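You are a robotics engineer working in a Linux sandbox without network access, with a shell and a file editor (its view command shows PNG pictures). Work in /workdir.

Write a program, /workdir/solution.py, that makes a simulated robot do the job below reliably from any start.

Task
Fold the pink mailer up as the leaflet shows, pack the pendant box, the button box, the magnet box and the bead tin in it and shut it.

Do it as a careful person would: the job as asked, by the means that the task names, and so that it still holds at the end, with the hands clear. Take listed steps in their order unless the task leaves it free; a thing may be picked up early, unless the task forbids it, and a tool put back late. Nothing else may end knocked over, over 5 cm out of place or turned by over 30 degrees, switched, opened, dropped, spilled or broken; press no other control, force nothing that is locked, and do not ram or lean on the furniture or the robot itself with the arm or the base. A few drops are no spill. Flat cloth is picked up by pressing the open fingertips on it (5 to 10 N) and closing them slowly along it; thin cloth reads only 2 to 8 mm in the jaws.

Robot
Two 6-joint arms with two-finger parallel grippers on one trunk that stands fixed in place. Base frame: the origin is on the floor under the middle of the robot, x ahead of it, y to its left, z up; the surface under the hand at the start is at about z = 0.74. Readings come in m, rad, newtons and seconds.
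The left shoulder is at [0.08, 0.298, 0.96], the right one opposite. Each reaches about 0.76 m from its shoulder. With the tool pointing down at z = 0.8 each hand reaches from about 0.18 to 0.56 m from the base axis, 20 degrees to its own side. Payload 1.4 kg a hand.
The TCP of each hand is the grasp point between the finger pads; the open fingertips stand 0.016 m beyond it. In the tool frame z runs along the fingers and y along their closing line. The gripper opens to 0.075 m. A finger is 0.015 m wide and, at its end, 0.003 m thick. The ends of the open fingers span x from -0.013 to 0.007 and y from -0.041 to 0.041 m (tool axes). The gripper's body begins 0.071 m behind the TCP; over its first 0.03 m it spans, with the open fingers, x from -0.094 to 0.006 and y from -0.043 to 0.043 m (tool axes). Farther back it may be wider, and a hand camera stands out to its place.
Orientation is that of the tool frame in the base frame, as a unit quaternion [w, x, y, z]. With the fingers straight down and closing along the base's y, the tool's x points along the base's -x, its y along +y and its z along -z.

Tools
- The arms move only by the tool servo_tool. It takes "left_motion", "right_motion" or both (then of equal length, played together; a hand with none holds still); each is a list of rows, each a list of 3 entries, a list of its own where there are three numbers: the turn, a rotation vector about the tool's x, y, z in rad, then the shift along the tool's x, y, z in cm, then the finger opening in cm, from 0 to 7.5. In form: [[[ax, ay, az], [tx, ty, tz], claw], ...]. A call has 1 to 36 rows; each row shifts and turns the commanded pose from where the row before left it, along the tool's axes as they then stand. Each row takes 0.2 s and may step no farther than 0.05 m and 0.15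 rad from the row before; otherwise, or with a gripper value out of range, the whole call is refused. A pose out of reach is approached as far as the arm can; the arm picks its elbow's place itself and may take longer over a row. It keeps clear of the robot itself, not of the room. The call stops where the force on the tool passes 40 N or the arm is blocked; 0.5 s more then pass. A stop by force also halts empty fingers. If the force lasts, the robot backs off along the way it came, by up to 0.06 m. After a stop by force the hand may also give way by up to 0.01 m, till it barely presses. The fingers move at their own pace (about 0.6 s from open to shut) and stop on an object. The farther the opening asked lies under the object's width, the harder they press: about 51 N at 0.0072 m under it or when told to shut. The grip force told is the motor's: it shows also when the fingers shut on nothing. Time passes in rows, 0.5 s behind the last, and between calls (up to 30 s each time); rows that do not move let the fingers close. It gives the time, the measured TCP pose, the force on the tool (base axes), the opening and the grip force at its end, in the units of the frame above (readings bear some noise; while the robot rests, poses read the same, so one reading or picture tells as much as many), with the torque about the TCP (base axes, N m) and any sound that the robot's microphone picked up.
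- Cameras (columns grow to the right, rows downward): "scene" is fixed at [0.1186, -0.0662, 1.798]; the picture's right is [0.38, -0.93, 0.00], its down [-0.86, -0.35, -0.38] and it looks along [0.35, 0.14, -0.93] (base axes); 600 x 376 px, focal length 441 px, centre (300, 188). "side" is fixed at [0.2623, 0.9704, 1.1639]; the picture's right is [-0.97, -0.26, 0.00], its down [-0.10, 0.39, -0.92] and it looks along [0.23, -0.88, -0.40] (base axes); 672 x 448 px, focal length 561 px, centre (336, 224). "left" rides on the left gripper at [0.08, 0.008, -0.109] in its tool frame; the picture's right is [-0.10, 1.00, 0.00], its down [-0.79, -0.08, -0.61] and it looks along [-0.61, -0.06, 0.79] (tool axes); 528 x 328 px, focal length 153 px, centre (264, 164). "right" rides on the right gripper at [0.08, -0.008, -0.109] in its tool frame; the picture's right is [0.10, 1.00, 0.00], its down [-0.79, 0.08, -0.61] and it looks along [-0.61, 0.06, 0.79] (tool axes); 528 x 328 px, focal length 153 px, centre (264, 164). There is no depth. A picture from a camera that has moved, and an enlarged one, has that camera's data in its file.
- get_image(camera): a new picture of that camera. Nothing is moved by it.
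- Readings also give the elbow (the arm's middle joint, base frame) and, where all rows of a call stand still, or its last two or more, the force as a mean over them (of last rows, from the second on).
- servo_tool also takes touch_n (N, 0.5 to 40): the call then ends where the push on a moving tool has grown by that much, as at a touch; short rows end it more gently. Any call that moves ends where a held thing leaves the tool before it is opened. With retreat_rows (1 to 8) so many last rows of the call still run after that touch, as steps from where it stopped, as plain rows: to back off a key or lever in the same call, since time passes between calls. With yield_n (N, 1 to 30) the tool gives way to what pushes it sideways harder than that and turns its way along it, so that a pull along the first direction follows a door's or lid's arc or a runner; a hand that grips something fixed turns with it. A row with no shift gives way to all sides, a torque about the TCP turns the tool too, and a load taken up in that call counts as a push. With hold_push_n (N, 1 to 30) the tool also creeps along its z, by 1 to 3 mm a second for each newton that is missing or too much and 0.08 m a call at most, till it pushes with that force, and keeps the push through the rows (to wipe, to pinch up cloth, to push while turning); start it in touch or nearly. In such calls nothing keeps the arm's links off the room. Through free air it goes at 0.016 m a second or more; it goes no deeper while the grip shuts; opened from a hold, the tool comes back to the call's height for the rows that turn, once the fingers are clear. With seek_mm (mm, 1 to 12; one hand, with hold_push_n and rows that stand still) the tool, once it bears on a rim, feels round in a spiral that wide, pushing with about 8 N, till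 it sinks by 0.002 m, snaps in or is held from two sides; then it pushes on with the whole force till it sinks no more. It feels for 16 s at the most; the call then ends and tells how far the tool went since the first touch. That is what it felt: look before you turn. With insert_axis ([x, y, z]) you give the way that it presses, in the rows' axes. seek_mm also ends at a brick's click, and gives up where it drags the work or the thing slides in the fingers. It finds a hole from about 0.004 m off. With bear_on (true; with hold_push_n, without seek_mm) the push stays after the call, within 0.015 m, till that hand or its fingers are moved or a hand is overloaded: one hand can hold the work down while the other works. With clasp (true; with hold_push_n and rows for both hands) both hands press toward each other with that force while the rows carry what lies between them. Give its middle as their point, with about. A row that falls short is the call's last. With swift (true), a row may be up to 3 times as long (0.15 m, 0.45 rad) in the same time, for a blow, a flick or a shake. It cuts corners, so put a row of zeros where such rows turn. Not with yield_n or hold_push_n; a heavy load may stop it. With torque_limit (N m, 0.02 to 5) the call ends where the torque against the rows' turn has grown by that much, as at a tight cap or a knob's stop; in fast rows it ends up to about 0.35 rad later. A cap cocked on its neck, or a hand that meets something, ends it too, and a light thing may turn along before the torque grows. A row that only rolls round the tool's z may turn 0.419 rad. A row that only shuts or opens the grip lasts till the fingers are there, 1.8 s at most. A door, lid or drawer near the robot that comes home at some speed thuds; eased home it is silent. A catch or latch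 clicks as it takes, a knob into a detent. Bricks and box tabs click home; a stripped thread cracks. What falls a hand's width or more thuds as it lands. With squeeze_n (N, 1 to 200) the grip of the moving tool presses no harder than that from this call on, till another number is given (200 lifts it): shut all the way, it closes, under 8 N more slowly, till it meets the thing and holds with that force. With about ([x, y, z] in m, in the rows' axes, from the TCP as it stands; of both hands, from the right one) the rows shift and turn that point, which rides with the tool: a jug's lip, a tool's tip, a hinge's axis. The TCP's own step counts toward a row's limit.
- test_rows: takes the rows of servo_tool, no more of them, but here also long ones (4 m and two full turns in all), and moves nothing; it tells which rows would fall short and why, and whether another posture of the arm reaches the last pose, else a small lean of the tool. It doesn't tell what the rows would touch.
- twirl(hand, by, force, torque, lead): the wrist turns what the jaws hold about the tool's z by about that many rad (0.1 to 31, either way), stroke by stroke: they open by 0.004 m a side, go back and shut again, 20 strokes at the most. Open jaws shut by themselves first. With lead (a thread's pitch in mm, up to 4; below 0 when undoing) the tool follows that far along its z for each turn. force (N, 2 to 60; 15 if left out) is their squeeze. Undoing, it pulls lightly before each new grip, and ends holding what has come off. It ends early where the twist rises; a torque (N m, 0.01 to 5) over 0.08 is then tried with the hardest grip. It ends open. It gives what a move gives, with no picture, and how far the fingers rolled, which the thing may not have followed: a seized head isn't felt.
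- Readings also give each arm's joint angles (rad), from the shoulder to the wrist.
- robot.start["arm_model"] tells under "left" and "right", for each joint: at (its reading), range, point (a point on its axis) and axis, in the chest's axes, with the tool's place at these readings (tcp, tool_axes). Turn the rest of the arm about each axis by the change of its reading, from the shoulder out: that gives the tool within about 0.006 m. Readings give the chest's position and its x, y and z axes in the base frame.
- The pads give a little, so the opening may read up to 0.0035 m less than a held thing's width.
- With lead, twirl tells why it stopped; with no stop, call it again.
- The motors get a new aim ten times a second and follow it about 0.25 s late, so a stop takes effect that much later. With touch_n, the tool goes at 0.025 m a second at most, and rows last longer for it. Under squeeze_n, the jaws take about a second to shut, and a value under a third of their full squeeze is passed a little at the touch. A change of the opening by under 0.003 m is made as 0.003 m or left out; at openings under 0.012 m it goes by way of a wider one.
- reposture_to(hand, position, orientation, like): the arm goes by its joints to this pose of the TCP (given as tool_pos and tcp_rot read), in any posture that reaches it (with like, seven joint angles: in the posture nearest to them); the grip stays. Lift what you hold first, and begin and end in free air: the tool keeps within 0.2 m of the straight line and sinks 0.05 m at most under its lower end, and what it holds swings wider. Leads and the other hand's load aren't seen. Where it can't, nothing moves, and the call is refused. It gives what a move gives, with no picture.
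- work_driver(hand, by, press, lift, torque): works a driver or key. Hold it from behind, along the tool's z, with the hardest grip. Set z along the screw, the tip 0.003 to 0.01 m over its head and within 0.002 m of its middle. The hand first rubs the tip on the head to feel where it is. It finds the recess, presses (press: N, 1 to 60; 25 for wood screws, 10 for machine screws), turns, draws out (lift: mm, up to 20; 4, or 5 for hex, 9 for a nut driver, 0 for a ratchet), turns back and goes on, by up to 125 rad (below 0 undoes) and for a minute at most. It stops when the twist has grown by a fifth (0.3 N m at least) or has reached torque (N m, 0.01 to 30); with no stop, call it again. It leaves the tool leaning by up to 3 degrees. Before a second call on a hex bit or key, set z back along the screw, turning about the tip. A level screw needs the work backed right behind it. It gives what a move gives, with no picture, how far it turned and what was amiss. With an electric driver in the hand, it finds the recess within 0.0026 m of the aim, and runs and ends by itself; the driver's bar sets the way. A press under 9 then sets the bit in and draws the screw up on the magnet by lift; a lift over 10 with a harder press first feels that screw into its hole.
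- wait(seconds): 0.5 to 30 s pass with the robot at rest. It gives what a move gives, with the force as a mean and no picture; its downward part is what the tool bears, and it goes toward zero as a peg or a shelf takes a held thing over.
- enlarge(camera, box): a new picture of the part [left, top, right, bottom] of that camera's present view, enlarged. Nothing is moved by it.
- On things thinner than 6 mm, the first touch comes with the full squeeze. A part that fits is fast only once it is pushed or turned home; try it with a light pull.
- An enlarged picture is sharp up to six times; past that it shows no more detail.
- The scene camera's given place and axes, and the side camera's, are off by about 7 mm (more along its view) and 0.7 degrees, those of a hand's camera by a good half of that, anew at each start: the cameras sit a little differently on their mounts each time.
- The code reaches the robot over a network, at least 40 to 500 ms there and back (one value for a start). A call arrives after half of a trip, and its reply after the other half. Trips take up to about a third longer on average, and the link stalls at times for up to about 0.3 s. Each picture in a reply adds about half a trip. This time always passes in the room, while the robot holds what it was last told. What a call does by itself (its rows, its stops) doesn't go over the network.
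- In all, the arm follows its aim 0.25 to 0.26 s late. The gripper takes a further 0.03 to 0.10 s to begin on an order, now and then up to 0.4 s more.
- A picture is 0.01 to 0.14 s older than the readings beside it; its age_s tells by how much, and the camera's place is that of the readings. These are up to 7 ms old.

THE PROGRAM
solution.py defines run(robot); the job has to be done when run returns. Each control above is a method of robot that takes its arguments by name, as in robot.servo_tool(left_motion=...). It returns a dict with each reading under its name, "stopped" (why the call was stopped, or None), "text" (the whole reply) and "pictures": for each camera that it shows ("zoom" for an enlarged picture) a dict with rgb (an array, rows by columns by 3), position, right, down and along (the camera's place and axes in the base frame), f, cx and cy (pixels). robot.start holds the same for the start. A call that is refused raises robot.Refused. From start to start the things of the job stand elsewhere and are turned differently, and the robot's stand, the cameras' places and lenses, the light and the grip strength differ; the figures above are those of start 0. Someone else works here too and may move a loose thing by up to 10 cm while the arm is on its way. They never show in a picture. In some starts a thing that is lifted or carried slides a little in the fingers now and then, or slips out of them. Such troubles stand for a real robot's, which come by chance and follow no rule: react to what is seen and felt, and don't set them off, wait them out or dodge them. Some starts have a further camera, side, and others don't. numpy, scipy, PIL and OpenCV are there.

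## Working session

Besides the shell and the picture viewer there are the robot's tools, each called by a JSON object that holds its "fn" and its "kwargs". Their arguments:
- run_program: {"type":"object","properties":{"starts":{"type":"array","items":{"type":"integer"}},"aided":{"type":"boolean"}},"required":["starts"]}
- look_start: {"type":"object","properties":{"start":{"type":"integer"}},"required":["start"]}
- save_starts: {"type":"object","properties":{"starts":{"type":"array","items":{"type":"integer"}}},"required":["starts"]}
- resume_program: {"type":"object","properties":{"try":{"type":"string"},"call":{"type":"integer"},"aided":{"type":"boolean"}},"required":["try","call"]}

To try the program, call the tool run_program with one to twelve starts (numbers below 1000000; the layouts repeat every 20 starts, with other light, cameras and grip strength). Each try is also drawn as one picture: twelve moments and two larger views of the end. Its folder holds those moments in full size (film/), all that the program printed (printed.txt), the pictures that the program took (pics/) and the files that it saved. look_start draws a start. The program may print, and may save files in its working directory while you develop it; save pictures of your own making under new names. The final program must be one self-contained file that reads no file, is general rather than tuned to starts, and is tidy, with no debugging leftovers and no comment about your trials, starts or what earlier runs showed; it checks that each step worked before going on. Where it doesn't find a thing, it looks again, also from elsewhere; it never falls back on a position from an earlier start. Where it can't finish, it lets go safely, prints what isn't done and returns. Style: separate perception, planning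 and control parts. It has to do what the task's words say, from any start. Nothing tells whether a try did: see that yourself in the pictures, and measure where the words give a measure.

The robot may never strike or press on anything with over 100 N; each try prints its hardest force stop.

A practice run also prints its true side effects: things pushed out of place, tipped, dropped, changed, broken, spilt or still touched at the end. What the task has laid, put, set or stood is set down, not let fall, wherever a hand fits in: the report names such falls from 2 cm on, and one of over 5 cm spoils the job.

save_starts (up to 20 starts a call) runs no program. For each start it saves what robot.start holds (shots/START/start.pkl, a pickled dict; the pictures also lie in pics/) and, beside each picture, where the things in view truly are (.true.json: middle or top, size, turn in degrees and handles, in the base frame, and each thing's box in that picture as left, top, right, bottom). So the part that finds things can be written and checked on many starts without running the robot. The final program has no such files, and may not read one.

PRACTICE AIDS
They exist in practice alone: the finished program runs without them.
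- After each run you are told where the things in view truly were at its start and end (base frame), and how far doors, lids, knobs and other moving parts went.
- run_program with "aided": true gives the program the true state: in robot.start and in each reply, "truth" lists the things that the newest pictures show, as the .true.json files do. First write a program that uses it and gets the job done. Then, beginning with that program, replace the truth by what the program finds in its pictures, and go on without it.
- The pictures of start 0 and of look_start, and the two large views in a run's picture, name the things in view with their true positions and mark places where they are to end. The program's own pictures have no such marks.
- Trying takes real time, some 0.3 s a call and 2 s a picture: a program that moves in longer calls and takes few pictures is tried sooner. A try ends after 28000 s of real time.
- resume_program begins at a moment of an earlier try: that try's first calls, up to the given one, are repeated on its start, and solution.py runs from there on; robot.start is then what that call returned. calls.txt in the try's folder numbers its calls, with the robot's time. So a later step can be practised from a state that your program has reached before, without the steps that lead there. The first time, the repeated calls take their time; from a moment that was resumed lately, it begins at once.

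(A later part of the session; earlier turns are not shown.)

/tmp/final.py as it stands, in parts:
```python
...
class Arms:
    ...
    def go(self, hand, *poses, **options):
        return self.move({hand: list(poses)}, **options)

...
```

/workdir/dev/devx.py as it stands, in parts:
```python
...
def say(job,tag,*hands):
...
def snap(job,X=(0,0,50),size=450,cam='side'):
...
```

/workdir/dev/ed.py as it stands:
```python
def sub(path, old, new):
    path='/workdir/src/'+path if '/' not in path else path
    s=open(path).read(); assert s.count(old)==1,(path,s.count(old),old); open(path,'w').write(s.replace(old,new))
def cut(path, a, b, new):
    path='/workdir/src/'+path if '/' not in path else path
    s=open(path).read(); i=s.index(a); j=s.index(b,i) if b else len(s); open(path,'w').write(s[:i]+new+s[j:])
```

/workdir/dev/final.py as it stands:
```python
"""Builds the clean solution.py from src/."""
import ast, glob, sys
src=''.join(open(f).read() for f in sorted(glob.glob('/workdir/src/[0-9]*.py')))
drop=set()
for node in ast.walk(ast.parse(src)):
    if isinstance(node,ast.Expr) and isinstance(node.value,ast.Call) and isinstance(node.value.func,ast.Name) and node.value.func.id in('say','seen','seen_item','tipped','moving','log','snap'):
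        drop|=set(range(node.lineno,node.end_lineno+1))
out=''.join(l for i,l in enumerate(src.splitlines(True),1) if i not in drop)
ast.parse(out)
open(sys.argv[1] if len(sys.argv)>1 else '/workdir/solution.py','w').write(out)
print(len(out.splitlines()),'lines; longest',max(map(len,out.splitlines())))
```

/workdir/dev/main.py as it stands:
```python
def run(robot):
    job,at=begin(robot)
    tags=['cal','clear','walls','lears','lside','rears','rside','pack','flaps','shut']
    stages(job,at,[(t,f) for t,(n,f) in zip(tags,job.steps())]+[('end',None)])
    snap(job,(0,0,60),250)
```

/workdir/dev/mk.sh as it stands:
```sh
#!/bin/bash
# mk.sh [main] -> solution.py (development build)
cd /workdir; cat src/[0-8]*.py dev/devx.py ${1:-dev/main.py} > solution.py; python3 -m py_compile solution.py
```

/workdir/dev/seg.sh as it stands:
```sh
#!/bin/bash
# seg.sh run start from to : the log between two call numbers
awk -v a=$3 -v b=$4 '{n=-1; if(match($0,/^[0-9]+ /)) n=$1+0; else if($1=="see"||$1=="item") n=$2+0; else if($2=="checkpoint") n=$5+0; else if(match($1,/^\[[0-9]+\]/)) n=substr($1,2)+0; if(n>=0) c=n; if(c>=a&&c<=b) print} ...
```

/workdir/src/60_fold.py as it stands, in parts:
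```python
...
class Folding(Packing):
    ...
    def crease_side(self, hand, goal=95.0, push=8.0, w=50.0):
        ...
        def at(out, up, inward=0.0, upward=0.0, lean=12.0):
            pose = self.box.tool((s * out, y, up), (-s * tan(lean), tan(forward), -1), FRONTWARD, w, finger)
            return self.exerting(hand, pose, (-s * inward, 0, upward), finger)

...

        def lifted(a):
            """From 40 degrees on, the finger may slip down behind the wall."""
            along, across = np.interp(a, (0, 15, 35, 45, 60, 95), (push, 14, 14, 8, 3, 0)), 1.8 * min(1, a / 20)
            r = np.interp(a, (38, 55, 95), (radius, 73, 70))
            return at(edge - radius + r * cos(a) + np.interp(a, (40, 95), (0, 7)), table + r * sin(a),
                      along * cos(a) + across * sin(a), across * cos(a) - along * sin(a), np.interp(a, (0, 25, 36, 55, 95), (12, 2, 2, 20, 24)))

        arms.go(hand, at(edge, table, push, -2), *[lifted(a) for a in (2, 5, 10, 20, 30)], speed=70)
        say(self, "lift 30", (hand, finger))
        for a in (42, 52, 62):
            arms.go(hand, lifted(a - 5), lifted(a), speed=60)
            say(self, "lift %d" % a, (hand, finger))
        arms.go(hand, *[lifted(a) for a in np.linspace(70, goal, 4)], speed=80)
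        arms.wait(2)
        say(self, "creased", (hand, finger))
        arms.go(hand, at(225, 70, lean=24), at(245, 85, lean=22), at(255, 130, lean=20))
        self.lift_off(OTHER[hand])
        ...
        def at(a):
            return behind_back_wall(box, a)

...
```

{"fn": "run_program", "kwargs": {"starts": [29,32]}}

```text
start 29: the program ran to its end; ended at 786 s after 517 calls; force stops 0; side effects: none; picture: runs/062_start29/film.png
truly, at the start (base frame, m): pink mailer middle [0.355, 0.094, 0.741], turned -88.0 degrees; pendant box middle [0.263, 0.366, 0.748], turned -143.0 degrees; pink mailer inside top [0.359, 0.095, 0.743], turned -88.0 degrees; button box middle [0.464, 0.319, 0.748], turned -152.0 degrees; magnet box middle [0.356, -0.23, 0.748], turned -170.0 degrees; bead tin middle [0.523, -0.25, 0.748], turned -69.0 degrees; pink mailer left outer wall middle [0.351, 0.216, 0.741], turned to -0.0 degrees (shut 90.0, open 0.0); pink mailer left wall top middle [0.349, 0.258, 0.741], turned to 0.0 degrees (shut 90.0, open 0.0); pink mailer left front ear middle [0.263, 0.194, 0.741], turned to -0.0 degrees (shut 90.0, open 0.0); pink mailer left inner wall middle [0.348, 0.299, 0.741], turned to 0.0 degrees (shut 90.0, open 0.0); pink mailer left back ear middle [0.44, 0.2, 0.741], turned to 0.0 degrees (shut 90.0, open 0.0); pink mailer front wall middle [0.265, 0.092, 0.741], turned to -0.0 degrees (shut 90.0, open 0.0); pink mailer back wall middle [0.445, 0.097, 0.741], turned to -0.0 degrees (shut 90.0, open 0.0); pink mailer right front ear middle [0.27, -0.011, 0.741], turned to -0.0 degrees (shut 90.0, open 0.0); pink mailer right wall top middle [0.36, -0.069, 0.741], turned to 0.0 degrees (shut 90.0,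 open 0.0); pink mailer right inner wall middle [0.362, -0.11, 0.741], turned to 0.0 degrees (shut 90.0, open 0.0)
truly, at the end (base frame, m): pink mailer middle [0.424, 0.011, 0.741], turned -85.0 degrees; pendant box middle [0.423, 0.019, 0.751], turned -176.0 degrees; pink mailer inside top [0.428, 0.011, 0.743], turned -85.0 degrees; button box middle [0.417, 0.019, 0.766], turned -176.0 degrees; magnet box middle [0.418, 0.014, 0.782], turned -178.0 degrees; bead tin middle [0.418, 0.013, 0.797], turned -74.0 degrees; pink mailer right wall top middle [0.431, -0.069, 0.818], turned to 90.4 degrees (shut 90.0, open 0.0); pink mailer left wall top middle [0.417, 0.091, 0.819], turned to 88.8 degrees (shut 90.0, open 0.0); pink mailer right front ear middle [0.402, -0.071, 0.779], turned to 89.5 degrees (shut 90.0, open 0.0); pink mailer right outer wall middle [0.431, -0.072, 0.78], turned to 89.7 degrees (shut 90.0, open 0.0); pink mailer left outer wall middle [0.417, 0.094, 0.78], turned to 89.7 degrees (shut 90.0, open 0.0); pink mailer right inner wall middle [0.43, -0.065, 0.781], turned to 89.1 degrees (shut 90.0, open 0.0); pink mailer left front ear middle [0.388, 0.088, 0.779], turned to 89.5 degrees (shut 90.0, open 0.0); pink mailer right lid wing middle [0.433, -0.059, 0.788], turned to 93.6 degrees (shut 90.0, open 0.0); pink mailer left inner wall middle [0.418, 0.087, 0.781], turned to 90.6 degrees (shut 90.0, open 0.0); pink mailer left lid wing middle [0.421, 0.082, 0.788], turned to 91.8 degrees (shut 90.0, open 0.0)
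truly, parts that move: pink mailer left outer wall turns from 90 (shut) to 0 (open) degrees: -0 at the start, -0.1 to 90.4 on the way, 89.7 at the end; pink mailer left wall top turns from 90 (shut) to 0 (open) degrees: 0 at the start, 0 to 92.2 on the way, 88.8 at the end; pink mailer left front ear turns from 90 (shut) to 0 (open) degrees: -0 at the start, -46 to 153.4 on the way, 89.5 at the end; pink mailer left inner wall turns from 90 (shut) to 0 (open) degrees: 0 at the start, 0 to 135.9 on the way, 90.6 at the end; pink mailer left back ear turns from 90 (shut) to 0 (open) degrees: 0 at the start, -61.5 to 157.4 on the way, 89.5 at the end; pink mailer front wall turns from 90 (shut) to 0 (open) degrees: -0 at the start, -0 to 153.2 on the way, 89.3 at the end; pink mailer back wall turns from 90 (shut) to 0 (open) degrees: -0 at the start, -0.6 to 157.5 on the way, 89.6 at the end; pink mailer right front ear turns from 90 (shut) to 0 (open) degrees: -0 at the start, -46 to 156.2 on the way, 89.5 at the end
The mailer is folded, packed and shut.

start 32: the program ran to its end; ended at 300 s after 240 calls; force stops 0; side effects: none; picture: runs/062_start32/film.png
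truly, at the start (base frame, m): pink mailer middle [0.329, 0.074, 0.741], turned -65.0 degrees; pendant box middle [0.312, 0.4, 0.748], turned 89.0 degrees; pink mailer inside top [0.333, 0.075, 0.743], turned -65.0 degrees; button box middle [0.467, 0.423, 0.748], turned -103.0 degrees; magnet box middle [0.45, -0.215, 0.748], turned 64.0 degrees; bead tin middle [0.278, -0.217, 0.748], turned 68.0 degrees; pink mailer right front ear middle [0.292, -0.057, 0.741], turned to -0.0 degrees (shut 90.0, open 0.0); pink mailer left back ear middle [0.367, 0.204, 0.741], turned to 0.0 degrees (shut 90.0, open 0.0); pink mailer left outer wall middle [0.278, 0.184, 0.741], turned to -0.0 degrees (shut 90.0, open 0.0); pink mailer right outer wall middle [0.38, -0.037, 0.741], turned to -0.0 degrees (shut 90.0, open 0.0); pink mailer right wall top middle [0.398, -0.075, 0.741], turned to 0.0 degrees (shut 90.0, open 0.0); pink mailer left wall top middle [0.261, 0.222, 0.741], turned to 0.0 degrees (shut 90.0, open 0.0); pink mailer right inner wall middle [0.415, -0.112, 0.741], turned to 0.0 degrees (shut 90.0, open 0.0); pink mailer left inner wall middle [0.244, 0.26, 0.741], turned to 0.0 degrees (shut 90.0, open 0.0); pink mailer left lid wing middle [0.448, 0.239, 0.741], turned to 0.0 degrees (shut 90.0, open 0.0); pink mailer back wall middle [0.411, 0.111, 0.741], turned to -0.0 degrees (shut 90.0, open 0.0)
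truly, at the end (base frame, m): pink mailer middle [0.317, 0.001, 0.742], turned -90.0 degrees; pendant box middle [0.312, 0.4, 0.748], turned 89.0 degrees; pink mailer inside top [0.321, 0.001, 0.743], turned -90.0 degrees; button box middle [0.467, 0.423, 0.748], turned -103.0 degrees; magnet box middle [0.429, -0.385, 0.748], turned 41.0 degrees; bead tin middle [0.331, -0.4, 0.748], turned 28.0 degrees; pink mailer right inner wall middle [0.318, -0.203, 0.742], turned to -0.1 degrees (shut 90.0, open 0.0); pink mailer left inner wall middle [0.316, 0.206, 0.744], turned to 5.5 degrees (shut 90.0, open 0.0); pink mailer right wall top middle [0.318, -0.163, 0.742], turned to 0.7 degrees (shut 90.0, open 0.0); pink mailer left wall top middle [0.317, 0.165, 0.742], turned to -1.6 degrees (shut 90.0, open 0.0); pink mailer right outer wall middle [0.318, -0.121, 0.742], turned to 0.0 degrees (shut 90.0, open 0.0); pink mailer left outer wall middle [0.317, 0.123, 0.742], turned to 0.1 degrees (shut 90.0, open 0.0); pink mailer right front ear middle [0.229, -0.102, 0.742], turned to 0.1 degrees (shut 90.0, open 0.0); pink mailer left front ear middle [0.228, 0.104, 0.742], turned to 0.1 degrees (shut 90.0, open 0.0); pink mailer right back ear middle [0.406, -0.101, 0.742], turned to 0.1 degrees (shut 90.0, open 0.0); pink mailer left back ear middle [0.405, 0.104, 0.742], turned to 0.1 degrees (shut 90.0, open 0.0)
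truly, parts that move: pink mailer right front ear turns from 90 (shut) to 0 (open) degrees: -0 at the start, -0 to 0.1 on the way, 0.1 at the end; pink mailer left back ear turns from 90 (shut) to 0 (open) degrees: 0 at the start, 0 to 0.1 on the way, 0.1 at the end; pink mailer left outer wall turns from 90 (shut) to 0 (open) degrees: -0 at the start, -0 to 0.1 on the way, 0.1 at the end; pink mailer right outer wall turns from 90 (shut) to 0 (open) degrees: -0 at the start, -0.1 to -0 on the way, 0 at the end; pink mailer right wall top turns from 90 (shut) to 0 (open) degrees: 0 at the start, 0 to 0.7 on the way, 0.7 at the end; pink mailer left wall top turns from 90 (shut) to 0 (open) degrees: 0 at the start, -1.6 to 13.6 on the way, -1.6 at the end; pink mailer right inner wall turns from 90 (shut) to 0 (open) degrees: 0 at the start, -0.1 to 0 on the way, -0.1 at the end; pink mailer left inner wall turns from 90 (shut) to 0 (open) degrees: 0 at the start, 0 to 19.7 on the way, 5.5 at the end
Drawing back: could not slide the blank into place
Giving up: the left inner stays at 4 degrees
Not done: raise the front and back walls; fold the left ears in; roll and lock the left wall; fold the right ears in; roll and lock the right wall; pack the four things; bend the lid's flaps; shut the lid
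```

View /workdir/runs/062_start32/film.png

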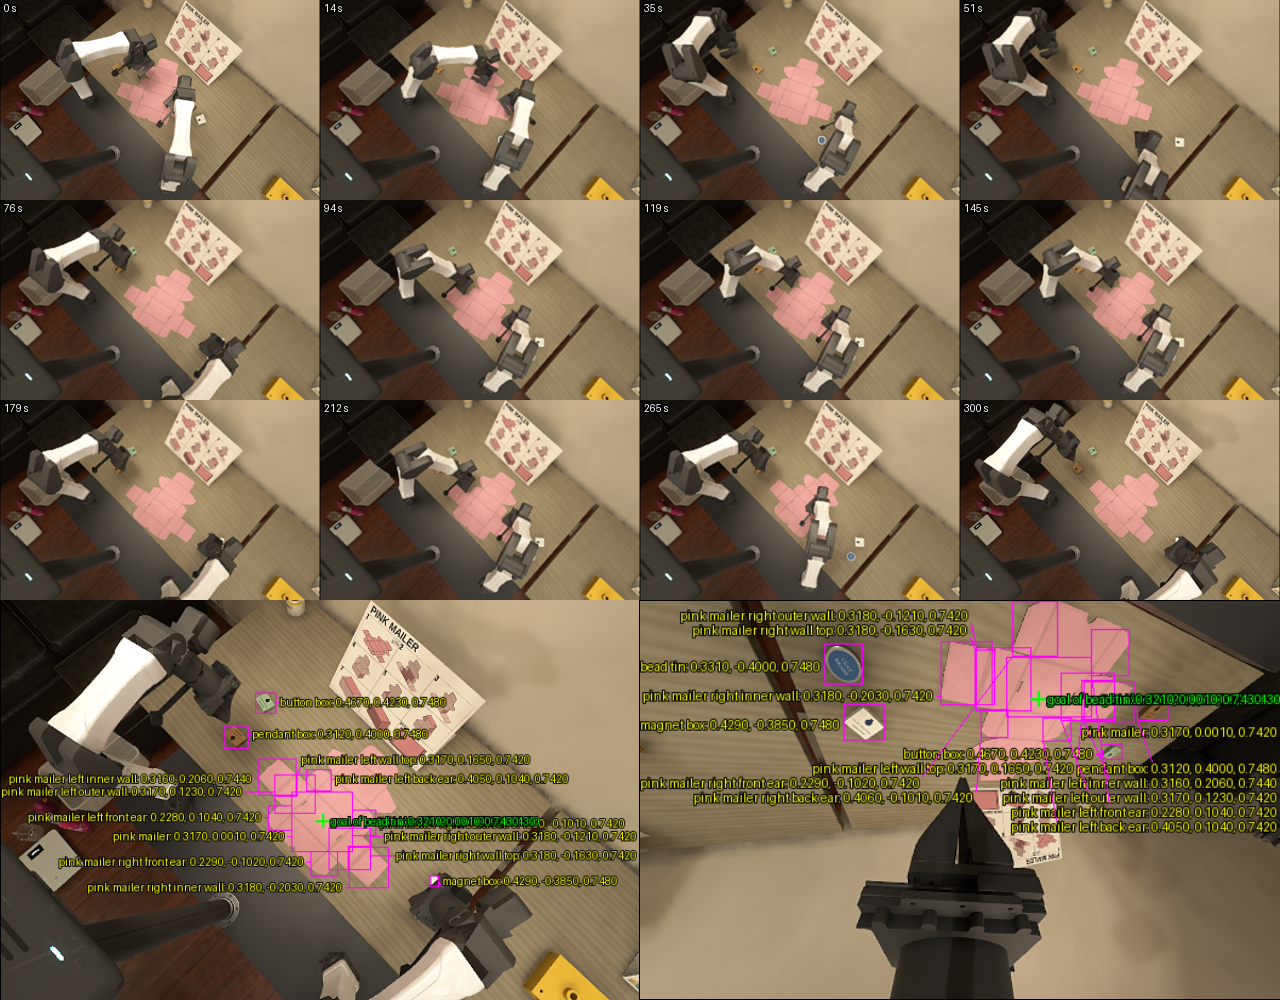

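```bash
cd /workdir; sed -n 60,240p runs/062_start32/calls.txt | cut -c1-90 | awk 'NR%4==0' | head -50
```

```text
63 73.6 s servo_tool
67 76.1 s get_image
71 83.2 s servo_tool
75 88.2 s servo_tool
79 92.5 s servo_tool
83 96.9 s servo_tool
87 100.7 s get_image
91 107.2 s servo_tool
95 112.3 s servo_tool
99 116.8 s servo_tool
103 121.2 s servo_tool
107 125.0 s get_image
111 131.6 s servo_tool
115 136.7 s servo_tool
119 141.0 s servo_tool
123 145.4 s servo_tool
127 149.3 s get_image
131 155.3 s servo_tool
135 160.4 s servo_tool
139 164.7 s servo_tool
143 168.9 s servo_tool
147 174.2 s servo_tool
151 179.5 s servo_tool
155 183.8 s servo_tool
159 188.1 s servo_tool
163 192.4 s servo_tool
167 196.3 s get_image
171 202.4 s servo_tool
175 207.5 s servo_tool
179 211.6 s servo_tool
183 217.0 s servo_tool
187 221.1 s servo_tool
191 225.2 s servo_tool
195 228.7 s get_image
199 236.1 s servo_tool
203 242.4 s servo_tool
207 248.9 s wait
211 254.4 s enlarge
215 260.1 s enlarge
219 266.1 s servo_tool
223 273.4 s servo_tool
227 278.2 s servo_tool
231 286.3 s servo_tool
235 292.9 s servo_tool
239 298.0 s servo_tool
```

```bash
cd /workdir && echo lears > dev/stop && dev/mk.sh
```

```text
(no output)
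```

{"fn": "run_program", "kwargs": {"starts": [32], "aided": true}}

```text
start 32: the program ran to its end; ended at 190 s after 147 calls; force stops 0; side effects: none; picture: runs/063_start32/film.png
truly, at the start (base frame, m): pink mailer middle [0.329, 0.074, 0.741], turned -65.0 degrees; pendant box middle [0.312, 0.4, 0.748], turned 89.0 degrees; pink mailer inside top [0.333, 0.075, 0.743], turned -65.0 degrees; button box middle [0.467, 0.423, 0.748], turned -103.0 degrees; magnet box middle [0.45, -0.215, 0.748], turned 64.0 degrees; bead tin middle [0.278, -0.217, 0.748], turned 68.0 degrees; pink mailer right front ear middle [0.292, -0.057, 0.741], turned to -0.0 degrees (shut 90.0, open 0.0); pink mailer left back ear middle [0.367, 0.204, 0.741], turned to 0.0 degrees (shut 90.0, open 0.0); pink mailer left outer wall middle [0.278, 0.184, 0.741], turned to -0.0 degrees (shut 90.0, open 0.0); pink mailer right outer wall middle [0.38, -0.037, 0.741], turned to -0.0 degrees (shut 90.0, open 0.0); pink mailer right wall top middle [0.398, -0.075, 0.741], turned to 0.0 degrees (shut 90.0, open 0.0); pink mailer left wall top middle [0.261, 0.222, 0.741], turned to 0.0 degrees (shut 90.0, open 0.0); pink mailer right inner wall middle [0.415, -0.112, 0.741], turned to 0.0 degrees (shut 90.0, open 0.0); pink mailer left inner wall middle [0.244, 0.26, 0.741], turned to 0.0 degrees (shut 90.0, open 0.0); pink mailer left lid wing middle [0.448, 0.239, 0.741], turned to 0.0 degrees (shut 90.0, open 0.0); pink mailer back wall middle [0.411, 0.111, 0.741], turned to -0.0 degrees (shut 90.0, open 0.0)
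truly, at the end (base frame, m): pink mailer middle [0.318, 0.001, 0.742], turned -88.0 degrees; pendant box middle [0.312, 0.4, 0.748], turned 89.0 degrees; pink mailer inside top [0.322, 0.001, 0.743], turned -88.0 degrees; button box middle [0.467, 0.423, 0.748], turned -103.0 degrees; magnet box middle [0.427, -0.385, 0.748], turned 40.0 degrees; bead tin middle [0.327, -0.399, 0.748], turned 28.0 degrees; pink mailer right inner wall middle [0.325, -0.204, 0.742], turned to -0.0 degrees (shut 90.0, open 0.0); pink mailer left inner wall middle [0.311, 0.205, 0.742], turned to -0.0 degrees (shut 90.0, open 0.0); pink mailer right wall top middle [0.323, -0.163, 0.742], turned to 0.6 degrees (shut 90.0, open 0.0); pink mailer left wall top middle [0.313, 0.165, 0.742], turned to 0.3 degrees (shut 90.0, open 0.0); pink mailer right outer wall middle [0.322, -0.121, 0.742], turned to -0.0 degrees (shut 90.0, open 0.0); pink mailer left outer wall middle [0.314, 0.123, 0.742], turned to 0.0 degrees (shut 90.0, open 0.0); pink mailer right front ear middle [0.233, -0.105, 0.742], turned to 0.0 degrees (shut 90.0, open 0.0); pink mailer left back ear middle [0.403, 0.106, 0.742], turned to 0.1 degrees (shut 90.0, open 0.0); pink mailer left front ear middle [0.226, 0.101, 0.742], turned to 0.1 degrees (shut 90.0, open 0.0); pink mailer right back ear middle [0.41, -0.099, 0.742], turned to 0.1 degrees (shut 90.0, open 0.0)
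truly, parts that move: pink mailer right front ear turns from 90 (shut) to 0 (open) degrees: -0 at the start, -0 to -0 on the way, 0 at the end; pink mailer left back ear turns from 90 (shut) to 0 (open) degrees: 0 at the start, 0 to 0.1 on the way, 0.1 at the end; pink mailer left outer wall turns from 90 (shut) to 0 (open) degrees: -0 at the start, -0 to 0.1 on the way, 0 at the end; pink mailer right outer wall turns from 90 (shut) to 0 (open) degrees: -0 at the start, -0.1 to 0.1 on the way, -0 at the end; pink mailer right wall top turns from 90 (shut) to 0 (open) degrees: 0 at the start, 0 to 0.6 on the way, 0.6 at the end; pink mailer left wall top turns from 90 (shut) to 0 (open) degrees: 0 at the start, 0 to 0.4 on the way, 0.3 at the end; pink mailer right inner wall turns from 90 (shut) to 0 (open) degrees: 0 at the start, 0 to 0 on the way, -0 at the end; pink mailer left inner wall turns from 90 (shut) to 0 (open) degrees: 0 at the start, 0 to 0 on the way, -0 at the end
```

```bash
cd /workdir && grep -E "table|see |slid|slide" runs/063_start32/log.txt | head -24 | cut -c1-170; dev/seg.sh 063 32 88 147
```

```text
   see 5 (336,71,-64.2) sc 0.83 
   see 9 (338,72,-64.7) sc 0.84 
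   see 13 (337,73,-64.7) sc 0.85 
   see 17 (337,73,-64.7) sc 0.82 
   see 21 (337,74,-64.7) sc 0.86 
table 168.0 660.0
   see 57 (338,74,-64.8) sc 0.85 
59 t67 slide down |l -112,69,5 lag 0,2,-4 F -1,0,0 |r 139,17,6 lag 4,0,-6 F 0,-1,5 | 
60 t68 slid |l -106,74,5 lag 5,5,-4 F -1,-2,2 |r 135,23,4 lag 19,-25,-10 F -3,5,9 |box -7,3,1 +3 t0 | 
61 t69 slid |l -106,71,5 lag 2,6,-6 F -1,0,4 |r 139,19,4 lag 20,-20,-8 F -4,4,9 |box -8,-1,1 +5 t0 | 
62 t70 slid |l -109,68,5 lag 2,8,-7 F -3,-3,4 |r 139,18,4 lag 21,-15,-7 F -2,4,8 |box -10,-4,2 +6 t0 | 
   see 67 (332,10,-83.5) sc 0.84 
69 t79 slide down |l -141,39,7 lag -2,1,-6 F 1,-1,0 |r 140,37,4 lag 3,2,-4 F 2,-1,9 | 
70 t80 slid |l -136,58,7 lag 0,0,-6 F 0,-2,0 |r 136,39,4 lag 20,-17,-7 F -3,2,9 |box -2,-8,2 +5 t0 | 
71 t81 slid |l -138,50,3 lag -1,-2,-4 F 1,3,0 |r 140,37,4 lag 19,-14,-6 F -3,1,8 |box 1,-10,2 +5 t0 | 
72 t82 slid |l -138,49,3 lag -3,-8,-6 F -1,3,3 |r 140,36,4 lag 19,-12,-6 F -2,1,6 |box 2,-11,2 +5 t0 | 
   see 77 (324,-2,-84.9) sc 0.84 
79 t90 slide down |l -141,38,6 lag -1,1,-5 F 0,0,1 |r 141,37,4 lag 2,2,-3 F 2,-1,12 | 
80 t92 slid |l -142,46,6 lag 0,15,-6 F -1,-3,5 |r 143,37,4 lag 14,-11,-6 F -1,3,13 |box 0,-5,2 +2 t0 | 
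81 t93 slid |l -140,54,4 lag -1,3,-5 F 0,1,-1 |r 142,37,4 lag 13,-9,-5 F -1,0,8 |box 1,-5,2 +2 t0 | 
82 t94 slid |l -139,53,3 lag -2,-6,-6 F -1,3,4 |r 141,37,4 lag 12,-7,-5 F 0,1,9 |box 1,-5,2 +2 t0 | 
   see 87 (330,-1,-87.5) sc 0.85 
91 t106 table 3.2 |l -250,25,3 lag -3,0,-6 F 0,-2,1 w50 | 
   see 104 (330,-1,-87.6) sc 0.88 miss [-0.7 -0.6] 0.1 LI=1/0
89 t103 pin |r 22,16,-1 lag 8,9,-15 F 6,0,31 | 
91 t106 table 3.2 |l -250,25,3 lag -3,0,-6 F 0,-2,1 w50 | 
92 t108 edge |l -217,26,9 lag 1,1,-4 F 0,1,0 w50 | 
93 t110 lift 30 |l -187,32,45 lag 1,2,-5 F 0,-1,-1 w50 | 
94 t111 lift 42 |l -191,29,59 lag -1,0,-5 F 1,1,-1 w50 | 
95 t112 lift 52 |l -194,24,67 lag -1,1,-5 F 1,0,-1 w50 | 
96 t113 lift 62 |l -189,22,73 lag -1,1,-5 F 0,-2,-1 w50 | 
98 t118 creased |l -157,22,79 lag 1,1,-5 F -1,0,0 w50 | 
   see 104 (330,-1,-87.6) sc 0.88 miss [-0.7 -0.6] 0.1 LI=1/0
== creaseside104
   see 108 (330,-1,-87.6) sc 0.71 
110 t134 pin |r 21,17,1 lag 9,8,-16 F 6,0,31 | 
112 t137 table 3.7 |l -251,22,4 lag -1,3,-7 F 0,0,0 w50 | 
113 t139 edge |l -216,24,10 lag 0,2,-5 F -1,1,0 w50 | 
114 t141 lift 30 |l -186,32,46 lag 0,1,-5 F 1,-1,0 w50 | 
115 t142 lift 42 |l -192,30,58 lag 0,0,-4 F 1,2,-1 w50 | 
116 t143 lift 52 |l -195,24,66 lag 0,1,-3 F 0,-1,0 w50 | 
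117 t144 lift 62 |l -190,23,72 lag 0,1,-3 F 0,1,1 w50 | 
119 t149 creased |l -157,21,79 lag 1,2,-5 F 0,1,0 w50 | 
   see 125 (329,-0,-87.7) sc 0.88 miss [0.5 0.2] 0.1 LI=1/0
== creaseside125
   see 129 (329,-1,-87.6) sc 0.71 
131 t165 pin |r 21,17,-1 lag 10,8,-15 F 6,1,31 | 
133 t168 table 2.3 |l -252,22,2 lag 0,3,-5 F 0,-2,1 w50 | 
134 t170 edge |l -217,26,8 lag 1,0,-4 F 0,-1,0 w50 | 
135 t172 lift 30 |l -186,33,44 lag 0,0,-4 F 0,-1,-1 w50 | 
136 t173 lift 42 |l -192,30,59 lag 0,0,-6 F 1,2,0 w50 | 
137 t175 lift 52 |l -194,25,67 lag 0,0,-6 F 0,2,0 w50 | 
138 t176 lift 62 |l -191,24,72 lag 1,0,-5 F 0,1,0 w50 | 
140 t180 creased |l -157,23,78 lag 1,0,-5 F 0,-1,1 w50 | 
   see 146 (328,0,-87.7) sc 0.87 miss [-0.3 -0.3] 0.1 LI=1/-0
FAILURE Failure('the left inner stays at 1 degrees') [('stages', 2125), ('raise_walls', 1846), ('achieve', 1276)]
```

```bash
cd /workdir && cat src/25_table.py; cat dev/ts.py | head -30
```

```text
class TableMap(Plan):
    """What a view of the scene camera tells about the table round the mailer."""

    def __init__(self, view, box):
        super().__init__(4.0)
        self.x, self.y = np.moveaxis(self.places, -1, 0)
        colour, self.shown = self.draw(view, view.colour)
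        mailer = self.draw(view, view.silhouette(box.corners(), 8))[0] > 0
        self.taken = ndimage.binary_opening((self.unlike_wood(colour, self.shown & ~mailer, box) > 1) & self.shown & ~mailer)
        blobs, count = ndimage.label(ndimage.binary_fill_holes(self.taken) & self.shown & ~mailer)
        areas = np.bincount(blobs.ravel()) * self.cell**2
        self.spots = [spot for k in range(1, count + 1) if 700 < areas[k] < 9000 for spot in self.middles(blobs == k)]
        fixed = self.taken & (areas[blobs] >= 9000) & (np.abs(self.y) < 200)
        self.front = np.max(self.x[fixed & (self.x < box.origin[0])], initial=100)
        self.back = np.min(self.x[fixed & (self.x > box.origin[0])], initial=900)

    def unlike_wood(self, colour, shown, box):
        """Over 1 where a cell's colour is not the table's, which is fitted outward from the mailer. Shade counts little."""
        x, y = (self.x - box.origin[0] - 40) / 400, (self.y - box.origin[1]) / 400
        terms = np.stack([np.ones_like(x), x, y, x * x, x * y, y * y], -1)
        wood = np.median(colour[shown & (np.abs(x) < 0.35) & (np.abs(y) < 1.1)], 0)
        for reach in (0.4, 0.5, 0.7, 1, 1, 1):
            light = (colour - wood).mean(-1)
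            tint = np.linalg.norm(colour - wood - light[..., None], axis=-1)
            unlike = np.linalg.norm([tint / 0.09, np.maximum(light, 0) / 0.25, np.minimum(light, 0) / 0.7], axis=0)
            bare = shown & (unlike < 0.8) & (light > -0.25) & (np.abs(x) < reach) & (np.abs(y) < 1.4)
            wood = terms @ np.linalg.lstsq(terms[bare], colour[bare], rcond=None)[0]
        return unlike

    def middles(self, blob):
        """The middle of each thing in a blob."""
        depth = ndimage.distance_transform_edt(blob) * self.cell
        while depth.max() > 11:
            spot = self.places[np.unravel_index(depth.argmax(), depth.shape)]
            depth[np.linalg.norm(self.places - spot, axis=-1) < 42] = 0
            yield spot


def top_outline(name):
    """Points round an item's top, or the round tin's label, and the way outward at each."""
    if name == "bead tin":
        outward = np.array([(cos(t), sin(t)) for t in np.arange(32) * 360 / 32])
        return outward * TIN_LABEL / 2, outward
    sides = vec((1, 0), (0, 1), (-1, 0), (0, -1))
    points = [(out + share * out[::-1]) * ITEMS[name] / 2 for out in sides for share in np.linspace(-0.8, 0.8, 8)]
    return np.array(points), np.repeat(sides, 8, 0)


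def colour_gap(a, b):
    """How far two colours differ, with a change of brightness at half weight."""
    return np.linalg.norm(a - b - (a - b).mean(-1, keepdims=True) / 2, axis=-1)


def fit_item(view, name, near, reach, z=TABLE + ITEM_HEIGHT):
    """Where within reach of near the item's top fits best: a step all round its outline, and one hue inside."""
    half = reach + 50
    plan = Plan(0.5, near - half, near + half)
    colour, shown = plan.draw(view, view.colour, z)
    points, outward = top_outline(name)
    best = Item(name, near, 0.0, 0.0)
    for span, step, swing, gap in ((reach, 2.0, np.arange(-90, 90, 5), 2.5), (3, 0.5, np.arange(-6, 6.1, 1.5), 1.5)):
        shifts = np.arange(-span, span + 0.1, step)
        centres = best.xy + np.stack(np.meshgrid(shifts, shifts), -1).reshape(-1, 2)
        found = []
        for yaw in [0.0] if name == "bead tin" else best.yaw + swing:
            rings = np.array([points - gap * outward, points + gap * outward]) @ turn(yaw * UP)[:2, :2].T
            cells = plan.cells(centres[:, None] + rings[:, None])
            (inside, outside), weight = colour[cells], shown[cells].all(0)
            own = (inside * weight[..., None]).sum(1, keepdims=True) / np.maximum(weight.sum(1), 1)[:, None, None]
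            contrast = 2 * colour_gap(inside, outside) - colour_gap(inside, own)
            scores = (np.tanh(contrast / 0.2) * weight).sum(1) / (0.7 * weight.sum(1) + 0.3 * len(points))
            found.append(Item(name, centres[scores.argmax()], yaw, scores.max()))
        best = max(found, key=lambda item: item.score)
    return best
import os,sys,json,pickle,time; os.environ['DRY']='1'; sys.path.insert(0,'/workdir')
from solution import *
for n in range(20):
    st=pickle.load(open('shots/%d/start.pkl'%n,'rb')); v=View(st['pictures']['scene'])
    t=[x for x in json.load(open('shots/%d/pics/000_scene.true.json'%n))['things'] if x['name']=='pink mailer']
    class R: start=st
    a=Arms(R); 
    for h in HANDS: v.hidden|=v.silhouette(arm_solids(h,a.pose(h)),10)
    t0=time.time(); b=search_mailer(v,Mailer((400,0,TABLE),0),500,180)
    if t: t=t[0]; print(n,(b.origin[:2]-1000*np.array(t['centre'][:2])).round(), round(wrap(b.yaw-t['yaw'])),'| true',np.round(1000*np.array(t['centre'][:2])),t['yaw'],'%.1fs'%(time.time()-t0))
    else: print(n,b.origin,b.yaw)
```

```bash
cd /workdir && cp src/60_fold.py /tmp/60_bak.py && python3 - <<'EOF'
import sys; sys.path.insert(0,'dev')
from ed import *
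sub('60_fold.py','''        arms.go(hand, at(edge, table, push, -2), *[lifted(a) for a in (2, 5, 10, 20, 30)], speed=70)
''','''        snap(self, (s * 235, y, 0), 60)
        arms.go(hand, at(edge, table, push, -2), lifted(0), speed=70)
        say(self, "lift 0", (hand, finger))
        for a in (2, 5, 10, 20):
            arms.go(hand, lifted(a), speed=70)
            say(self, "lift %d" % a, (hand, finger))
            if a in (2, 5): snap(self, (s * 235, y, 0), 60, hand)
        raise ValueError
        arms.go(hand, lifted(30), speed=70)
''')
EOF
dev/mk.sh; echo 061 > dev/from; ls runs/061_start0/ck* | tail -8; cat dev/lg.sh
```

```text
runs/061_start0/ck_052_walls_t51.10.pkl
runs/061_start0/ck_093_walls-creasewall93_t100.00.pkl
runs/061_start0/ck_114_walls-raiseback114_t133.20.pkl
runs/061_start0/ck_131_walls-tiltback131_t167.50.pkl
runs/061_start0/ck_141_walls-creasewall141_t189.40.pkl
runs/061_start0/ck_160_walls-creaseside160_t231.20.pkl
runs/061_start0/ck_177_walls-creaseside177_t260.70.pkl
runs/061_start0/ck_194_walls-creaseside194_t290.20.pkl
#!/bin/bash
# lg.sh [from-stage] : logs of the newest run
cd /workdir/runs; n=$(ls | tail -1 | cut -d_ -f1)
for d in ${n}_start*; do echo "#### $d"; if [ -n "$1" ]; then sed -n "/checkpoint $1/,\$p" $d/log.txt; else cat $d/log.txt; fi | sed 's/hand out of reach, approached as far as the arm can/OOR/; s/== checkpoint/==/' | cut -c1-200; done
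```

{"fn": "resume_program", "kwargs": {"try": "runs/061_start0", "call": 160, "aided": true}}

```text
start 0: the program ran to its end; ended at 319 s after 60 calls; force stops 0; side effects: order box is still touched; picture: runs/064_start0/film.png
truly, at the start (base frame, m): pink mailer middle [0.404, 0.18, 0.741], turned -75.0 degrees; pendant box middle [0.603, 0.42, 0.748], turned 7.0 degrees; pink mailer inside top [0.408, 0.181, 0.743], turned -75.0 degrees; button box middle [0.437, 0.498, 0.748], turned -37.0 degrees; magnet box middle [0.436, -0.228, 0.748], turned -112.0 degrees; bead tin middle [0.577, -0.066, 0.748], turned 3.0 degrees; pink mailer left front ear middle [0.291, 0.256, 0.741], turned to -0.0 degrees (shut 90.0, open 0.0); pink mailer left outer wall middle [0.371, 0.298, 0.741], turned to -0.0 degrees (shut 90.0, open 0.0); pink mailer left wall top middle [0.36, 0.338, 0.741], turned to 0.0 degrees (shut 90.0, open 0.0); pink mailer front wall middle [0.317, 0.156, 0.741], turned to -0.0 degrees (shut 90.0, open 0.0); pink mailer left inner wall middle [0.349, 0.377, 0.741], turned to 0.0 degrees (shut 90.0, open 0.0); pink mailer left back ear middle [0.462, 0.303, 0.741], turned to 0.0 degrees (shut 90.0, open 0.0); pink mailer back wall middle [0.491, 0.204, 0.741], turned to -0.0 degrees (shut 90.0, open 0.0); pink mailer right front ear middle [0.346, 0.057, 0.741], turned to -0.0 degrees (shut 90.0, open 0.0); pink mailer right outer wall middle [0.436, 0.062, 0.741], turned to -0.0 degrees (shut 90.0, open 0.0); pink mailer left lid wing middle [0.548, 0.324, 0.741], turned to 0.0 degrees (shut 90.0, open 0.0)
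truly, at the end (base frame, m): pink mailer middle [0.437, -0.003, 0.741], turned -91.0 degrees; pendant box middle [0.603, 0.42, 0.748], turned 7.0 degrees; pink mailer inside top [0.441, -0.003, 0.743], turned -91.0 degrees; button box middle [0.437, 0.498, 0.748], turned -37.0 degrees; magnet box middle [0.441, -0.391, 0.748], turned -137.0 degrees; bead tin middle [0.336, -0.403, 0.748], turned -41.0 degrees; pink mailer right wall top middle [0.435, -0.167, 0.742], turned to 0.2 degrees (shut 90.0, open 0.0); pink mailer right inner wall middle [0.435, -0.208, 0.742], turned to 0.3 degrees (shut 90.0, open 0.0); pink mailer right outer wall middle [0.436, -0.125, 0.741], turned to 0.0 degrees (shut 90.0, open 0.0); pink mailer front wall middle [0.352, -0.002, 0.759], turned to 27.7 degrees (shut 90.0, open 0.0); pink mailer back wall middle [0.498, -0.004, 0.779], turned to 76.8 degrees (shut 90.0, open 0.0); pink mailer right front ear middle [0.356, -0.103, 0.767], turned to 24.5 degrees (shut 90.0, open 0.0); pink mailer left outer wall middle [0.439, 0.119, 0.742], turned to 0.1 degrees (shut 90.0, open 0.0); pink mailer left front ear middle [0.355, 0.101, 0.759], turned to 1.2 degrees (shut 90.0, open 0.0); pink mailer right back ear middle [0.506, -0.104, 0.775], turned to -27.0 degrees (shut 90.0, open 0.0); pink mailer left back ear middle [0.509, 0.096, 0.775], turned to -27.0 degrees (shut 90.0, open 0.0)
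truly, parts that move: pink mailer left front ear turns from 90 (shut) to 0 (open) degrees: -0 at the start, -0 to 1.4 on the way, 1.2 at the end; pink mailer left outer wall turns from 90 (shut) to 0 (open) degrees: -0 at the start, -0.1 to 9.1 on the way, 0.1 at the end; pink mailer left wall top turns from 90 (shut) to 0 (open) degrees: 0 at the start, -0.5 to 13.8 on the way, 0.4 at the end; pink mailer front wall turns from 90 (shut) to 0 (open) degrees: -0 at the start, -2.3 to 55.9 on the way, 27.7 at the end; pink mailer left inner wall turns from 90 (shut) to 0 (open) degrees: 0 at the start, -0.1 to 68.8 on the way, 35.5 at the end; pink mailer left back ear turns from 90 (shut) to 0 (open) degrees: 0 at the start, -58.6 to 1.3 on the way, -27 at the end; pink mailer back wall turns from 90 (shut) to 0 (open) degrees: -0 at the start, -0.5 to 156.9 on the way, 76.8 at the end; pink mailer right front ear turns from 90 (shut) to 0 (open) degrees: -0 at the start, -1.3 to 47.2 on the way, 24.5 at the end
```

```bash
cd /workdir && dev/lg.sh | head -24; ls runs/064_start0/pics | tail -22
```

```text
#### 064_start0
resumed at walls-creaseside160 160
== walls call 160 t231
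== walls-raiseback160 call 160 t231
162 t235 gripped |l -207,24,34 lag 1,0,0 F -1,2,0 w2 | BW=78
   w 2.1
163 t237 carried |l -205,25,34 lag -1,-1,0 F 0,2,0 w2 |box 2,3,2 -0 t0 | 
   see 169 (347,-1,-90.0) sc 0.57 miss [0.2 0.9] -0.5 
171 t246 pin |l -147,0,1 lag -23,4,-19 F -1,1,23 | FW=28
173 t252 back 132 |r -8,4,54 lag 2,-2,-4 F 0,-3,2 | BW=135
174 t254 high 1 |r -6,-6,34 lag 11,-7,-20 F 6,7,17 | BW=150 LBE=-32 RBE=-33
175 t256 high -2 |r -6,-8,32 lag 11,-6,-17 F 2,4,11 | BW=154 LBE=-47 RBE=-47
176 t256 high -3 |r -6,-8,31 lag 11,-5,-14 F 1,3,8 | LBE=-52 RBE=-52
177 t257 high -3 |r -5,-8,31 lag 11,-5,-10 F 0,1,6 | BW=155 LBE=-55 RBE=-55
178 t258 high -1 |r -5,-8,33 lag 11,-6,-8 F -2,2,3 | 
180 t262 dwelt |r -5,-8,33 lag 11,-6,-8 F -1,3,3 |l -146,0,1 lag -23,4,-19 F -1,0,23 | LBE=-53 RBE=-53
   see 186 (347,-2,-90.2) sc 0.55 miss [-0.1  0.1] -0.3 BW=93/92 RBE=-19/-27
== walls-tiltback186 call 186 t269
188 t276 pin |l -148,0,1 lag -22,4,-19 F -2,0,23 | LBE=-27 BW=92
190 t281 leant |r 111,69,133 lag 1,-2,0 F -1,-2,0 | RBE=-27
   see 196 (347,-2,-90.1) sc 0.57 miss [0.  0.3] -0.4 BW=79/92
== walls-creaseside196 call 196 t286
198 t296 gripped |l -206,25,33 lag 0,-1,-1 F 1,-1,2 w2 | BW=77
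   w 2.1
220_zoom.json
220_zoom.png
229_zoom.json
229_zoom.png
230_zoom.json
230_zoom.png
231_zoom.json
231_zoom.png
240_zoom.json
240_zoom.png
241_zoom.json
241_zoom.png
242_zoom.json
242_zoom.png
249_zoom.json
249_zoom.png
252_right.json
252_right.png
254_right.json
254_right.png
257_zoom.json
257_zoom.png
```

```bash
cd /workdir && dev/lg.sh | tail -n +25 | grep -v "^==" | head -30; python3 - <<'EOF'
import cv2,numpy as np
d='/workdir/runs/064_start0/pics/'
ims=[cv2.imread(d+f) for f in ('249_zoom.png','252_right.png','254_right.png')]
ims=[cv2.resize(i,(528,328)) for i in ims]
cv2.imwrite('/workdir/pics/m.png',np.hstack(ims))
EOF
```

```text
200 t299 carried |l -206,25,34 lag 1,0,-2 F 1,-2,2 w2 | LT=0 RFE=24
   see 206 (444,1,-90.2) sc 0.56 miss [0.3 0.3] -0.3 
208 t309 pin |l -17,-20,-3 lag -23,-29,-21 F -5,-1,26 | 
210 t312 table -1.0 |r 250,-23,-1 lag 2,-6,-3 F -1,1,7 w50 | 
211 t314 edge |r 238,-23,-1 lag -23,-2,4 F 9,-2,8 w50 | 
213 t315 lift 0 |r 238,-22,0 lag -25,1,5 F 8,-2,2 w50 | 
214 t316 lift 2 |r 238,-20,1 lag -27,-1,7 F 9,-1,-1 w50 | 
216 t317 lift 5 |r 212,-21,7 lag -6,0,3 F 1,0,-1 w50 | 
218 t318 lift 10 |r 198,-19,15 lag 0,-1,1 F 0,1,-1 w50 | 
219 t319 lift 20 |r 188,-18,27 lag 0,-2,0 F 0,0,0 w50 | 
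FAILURE ValueError() [('achieve', 1273), ('attempt', 2126), ('attempt', 1281), ('crease_side', 1598)]
```

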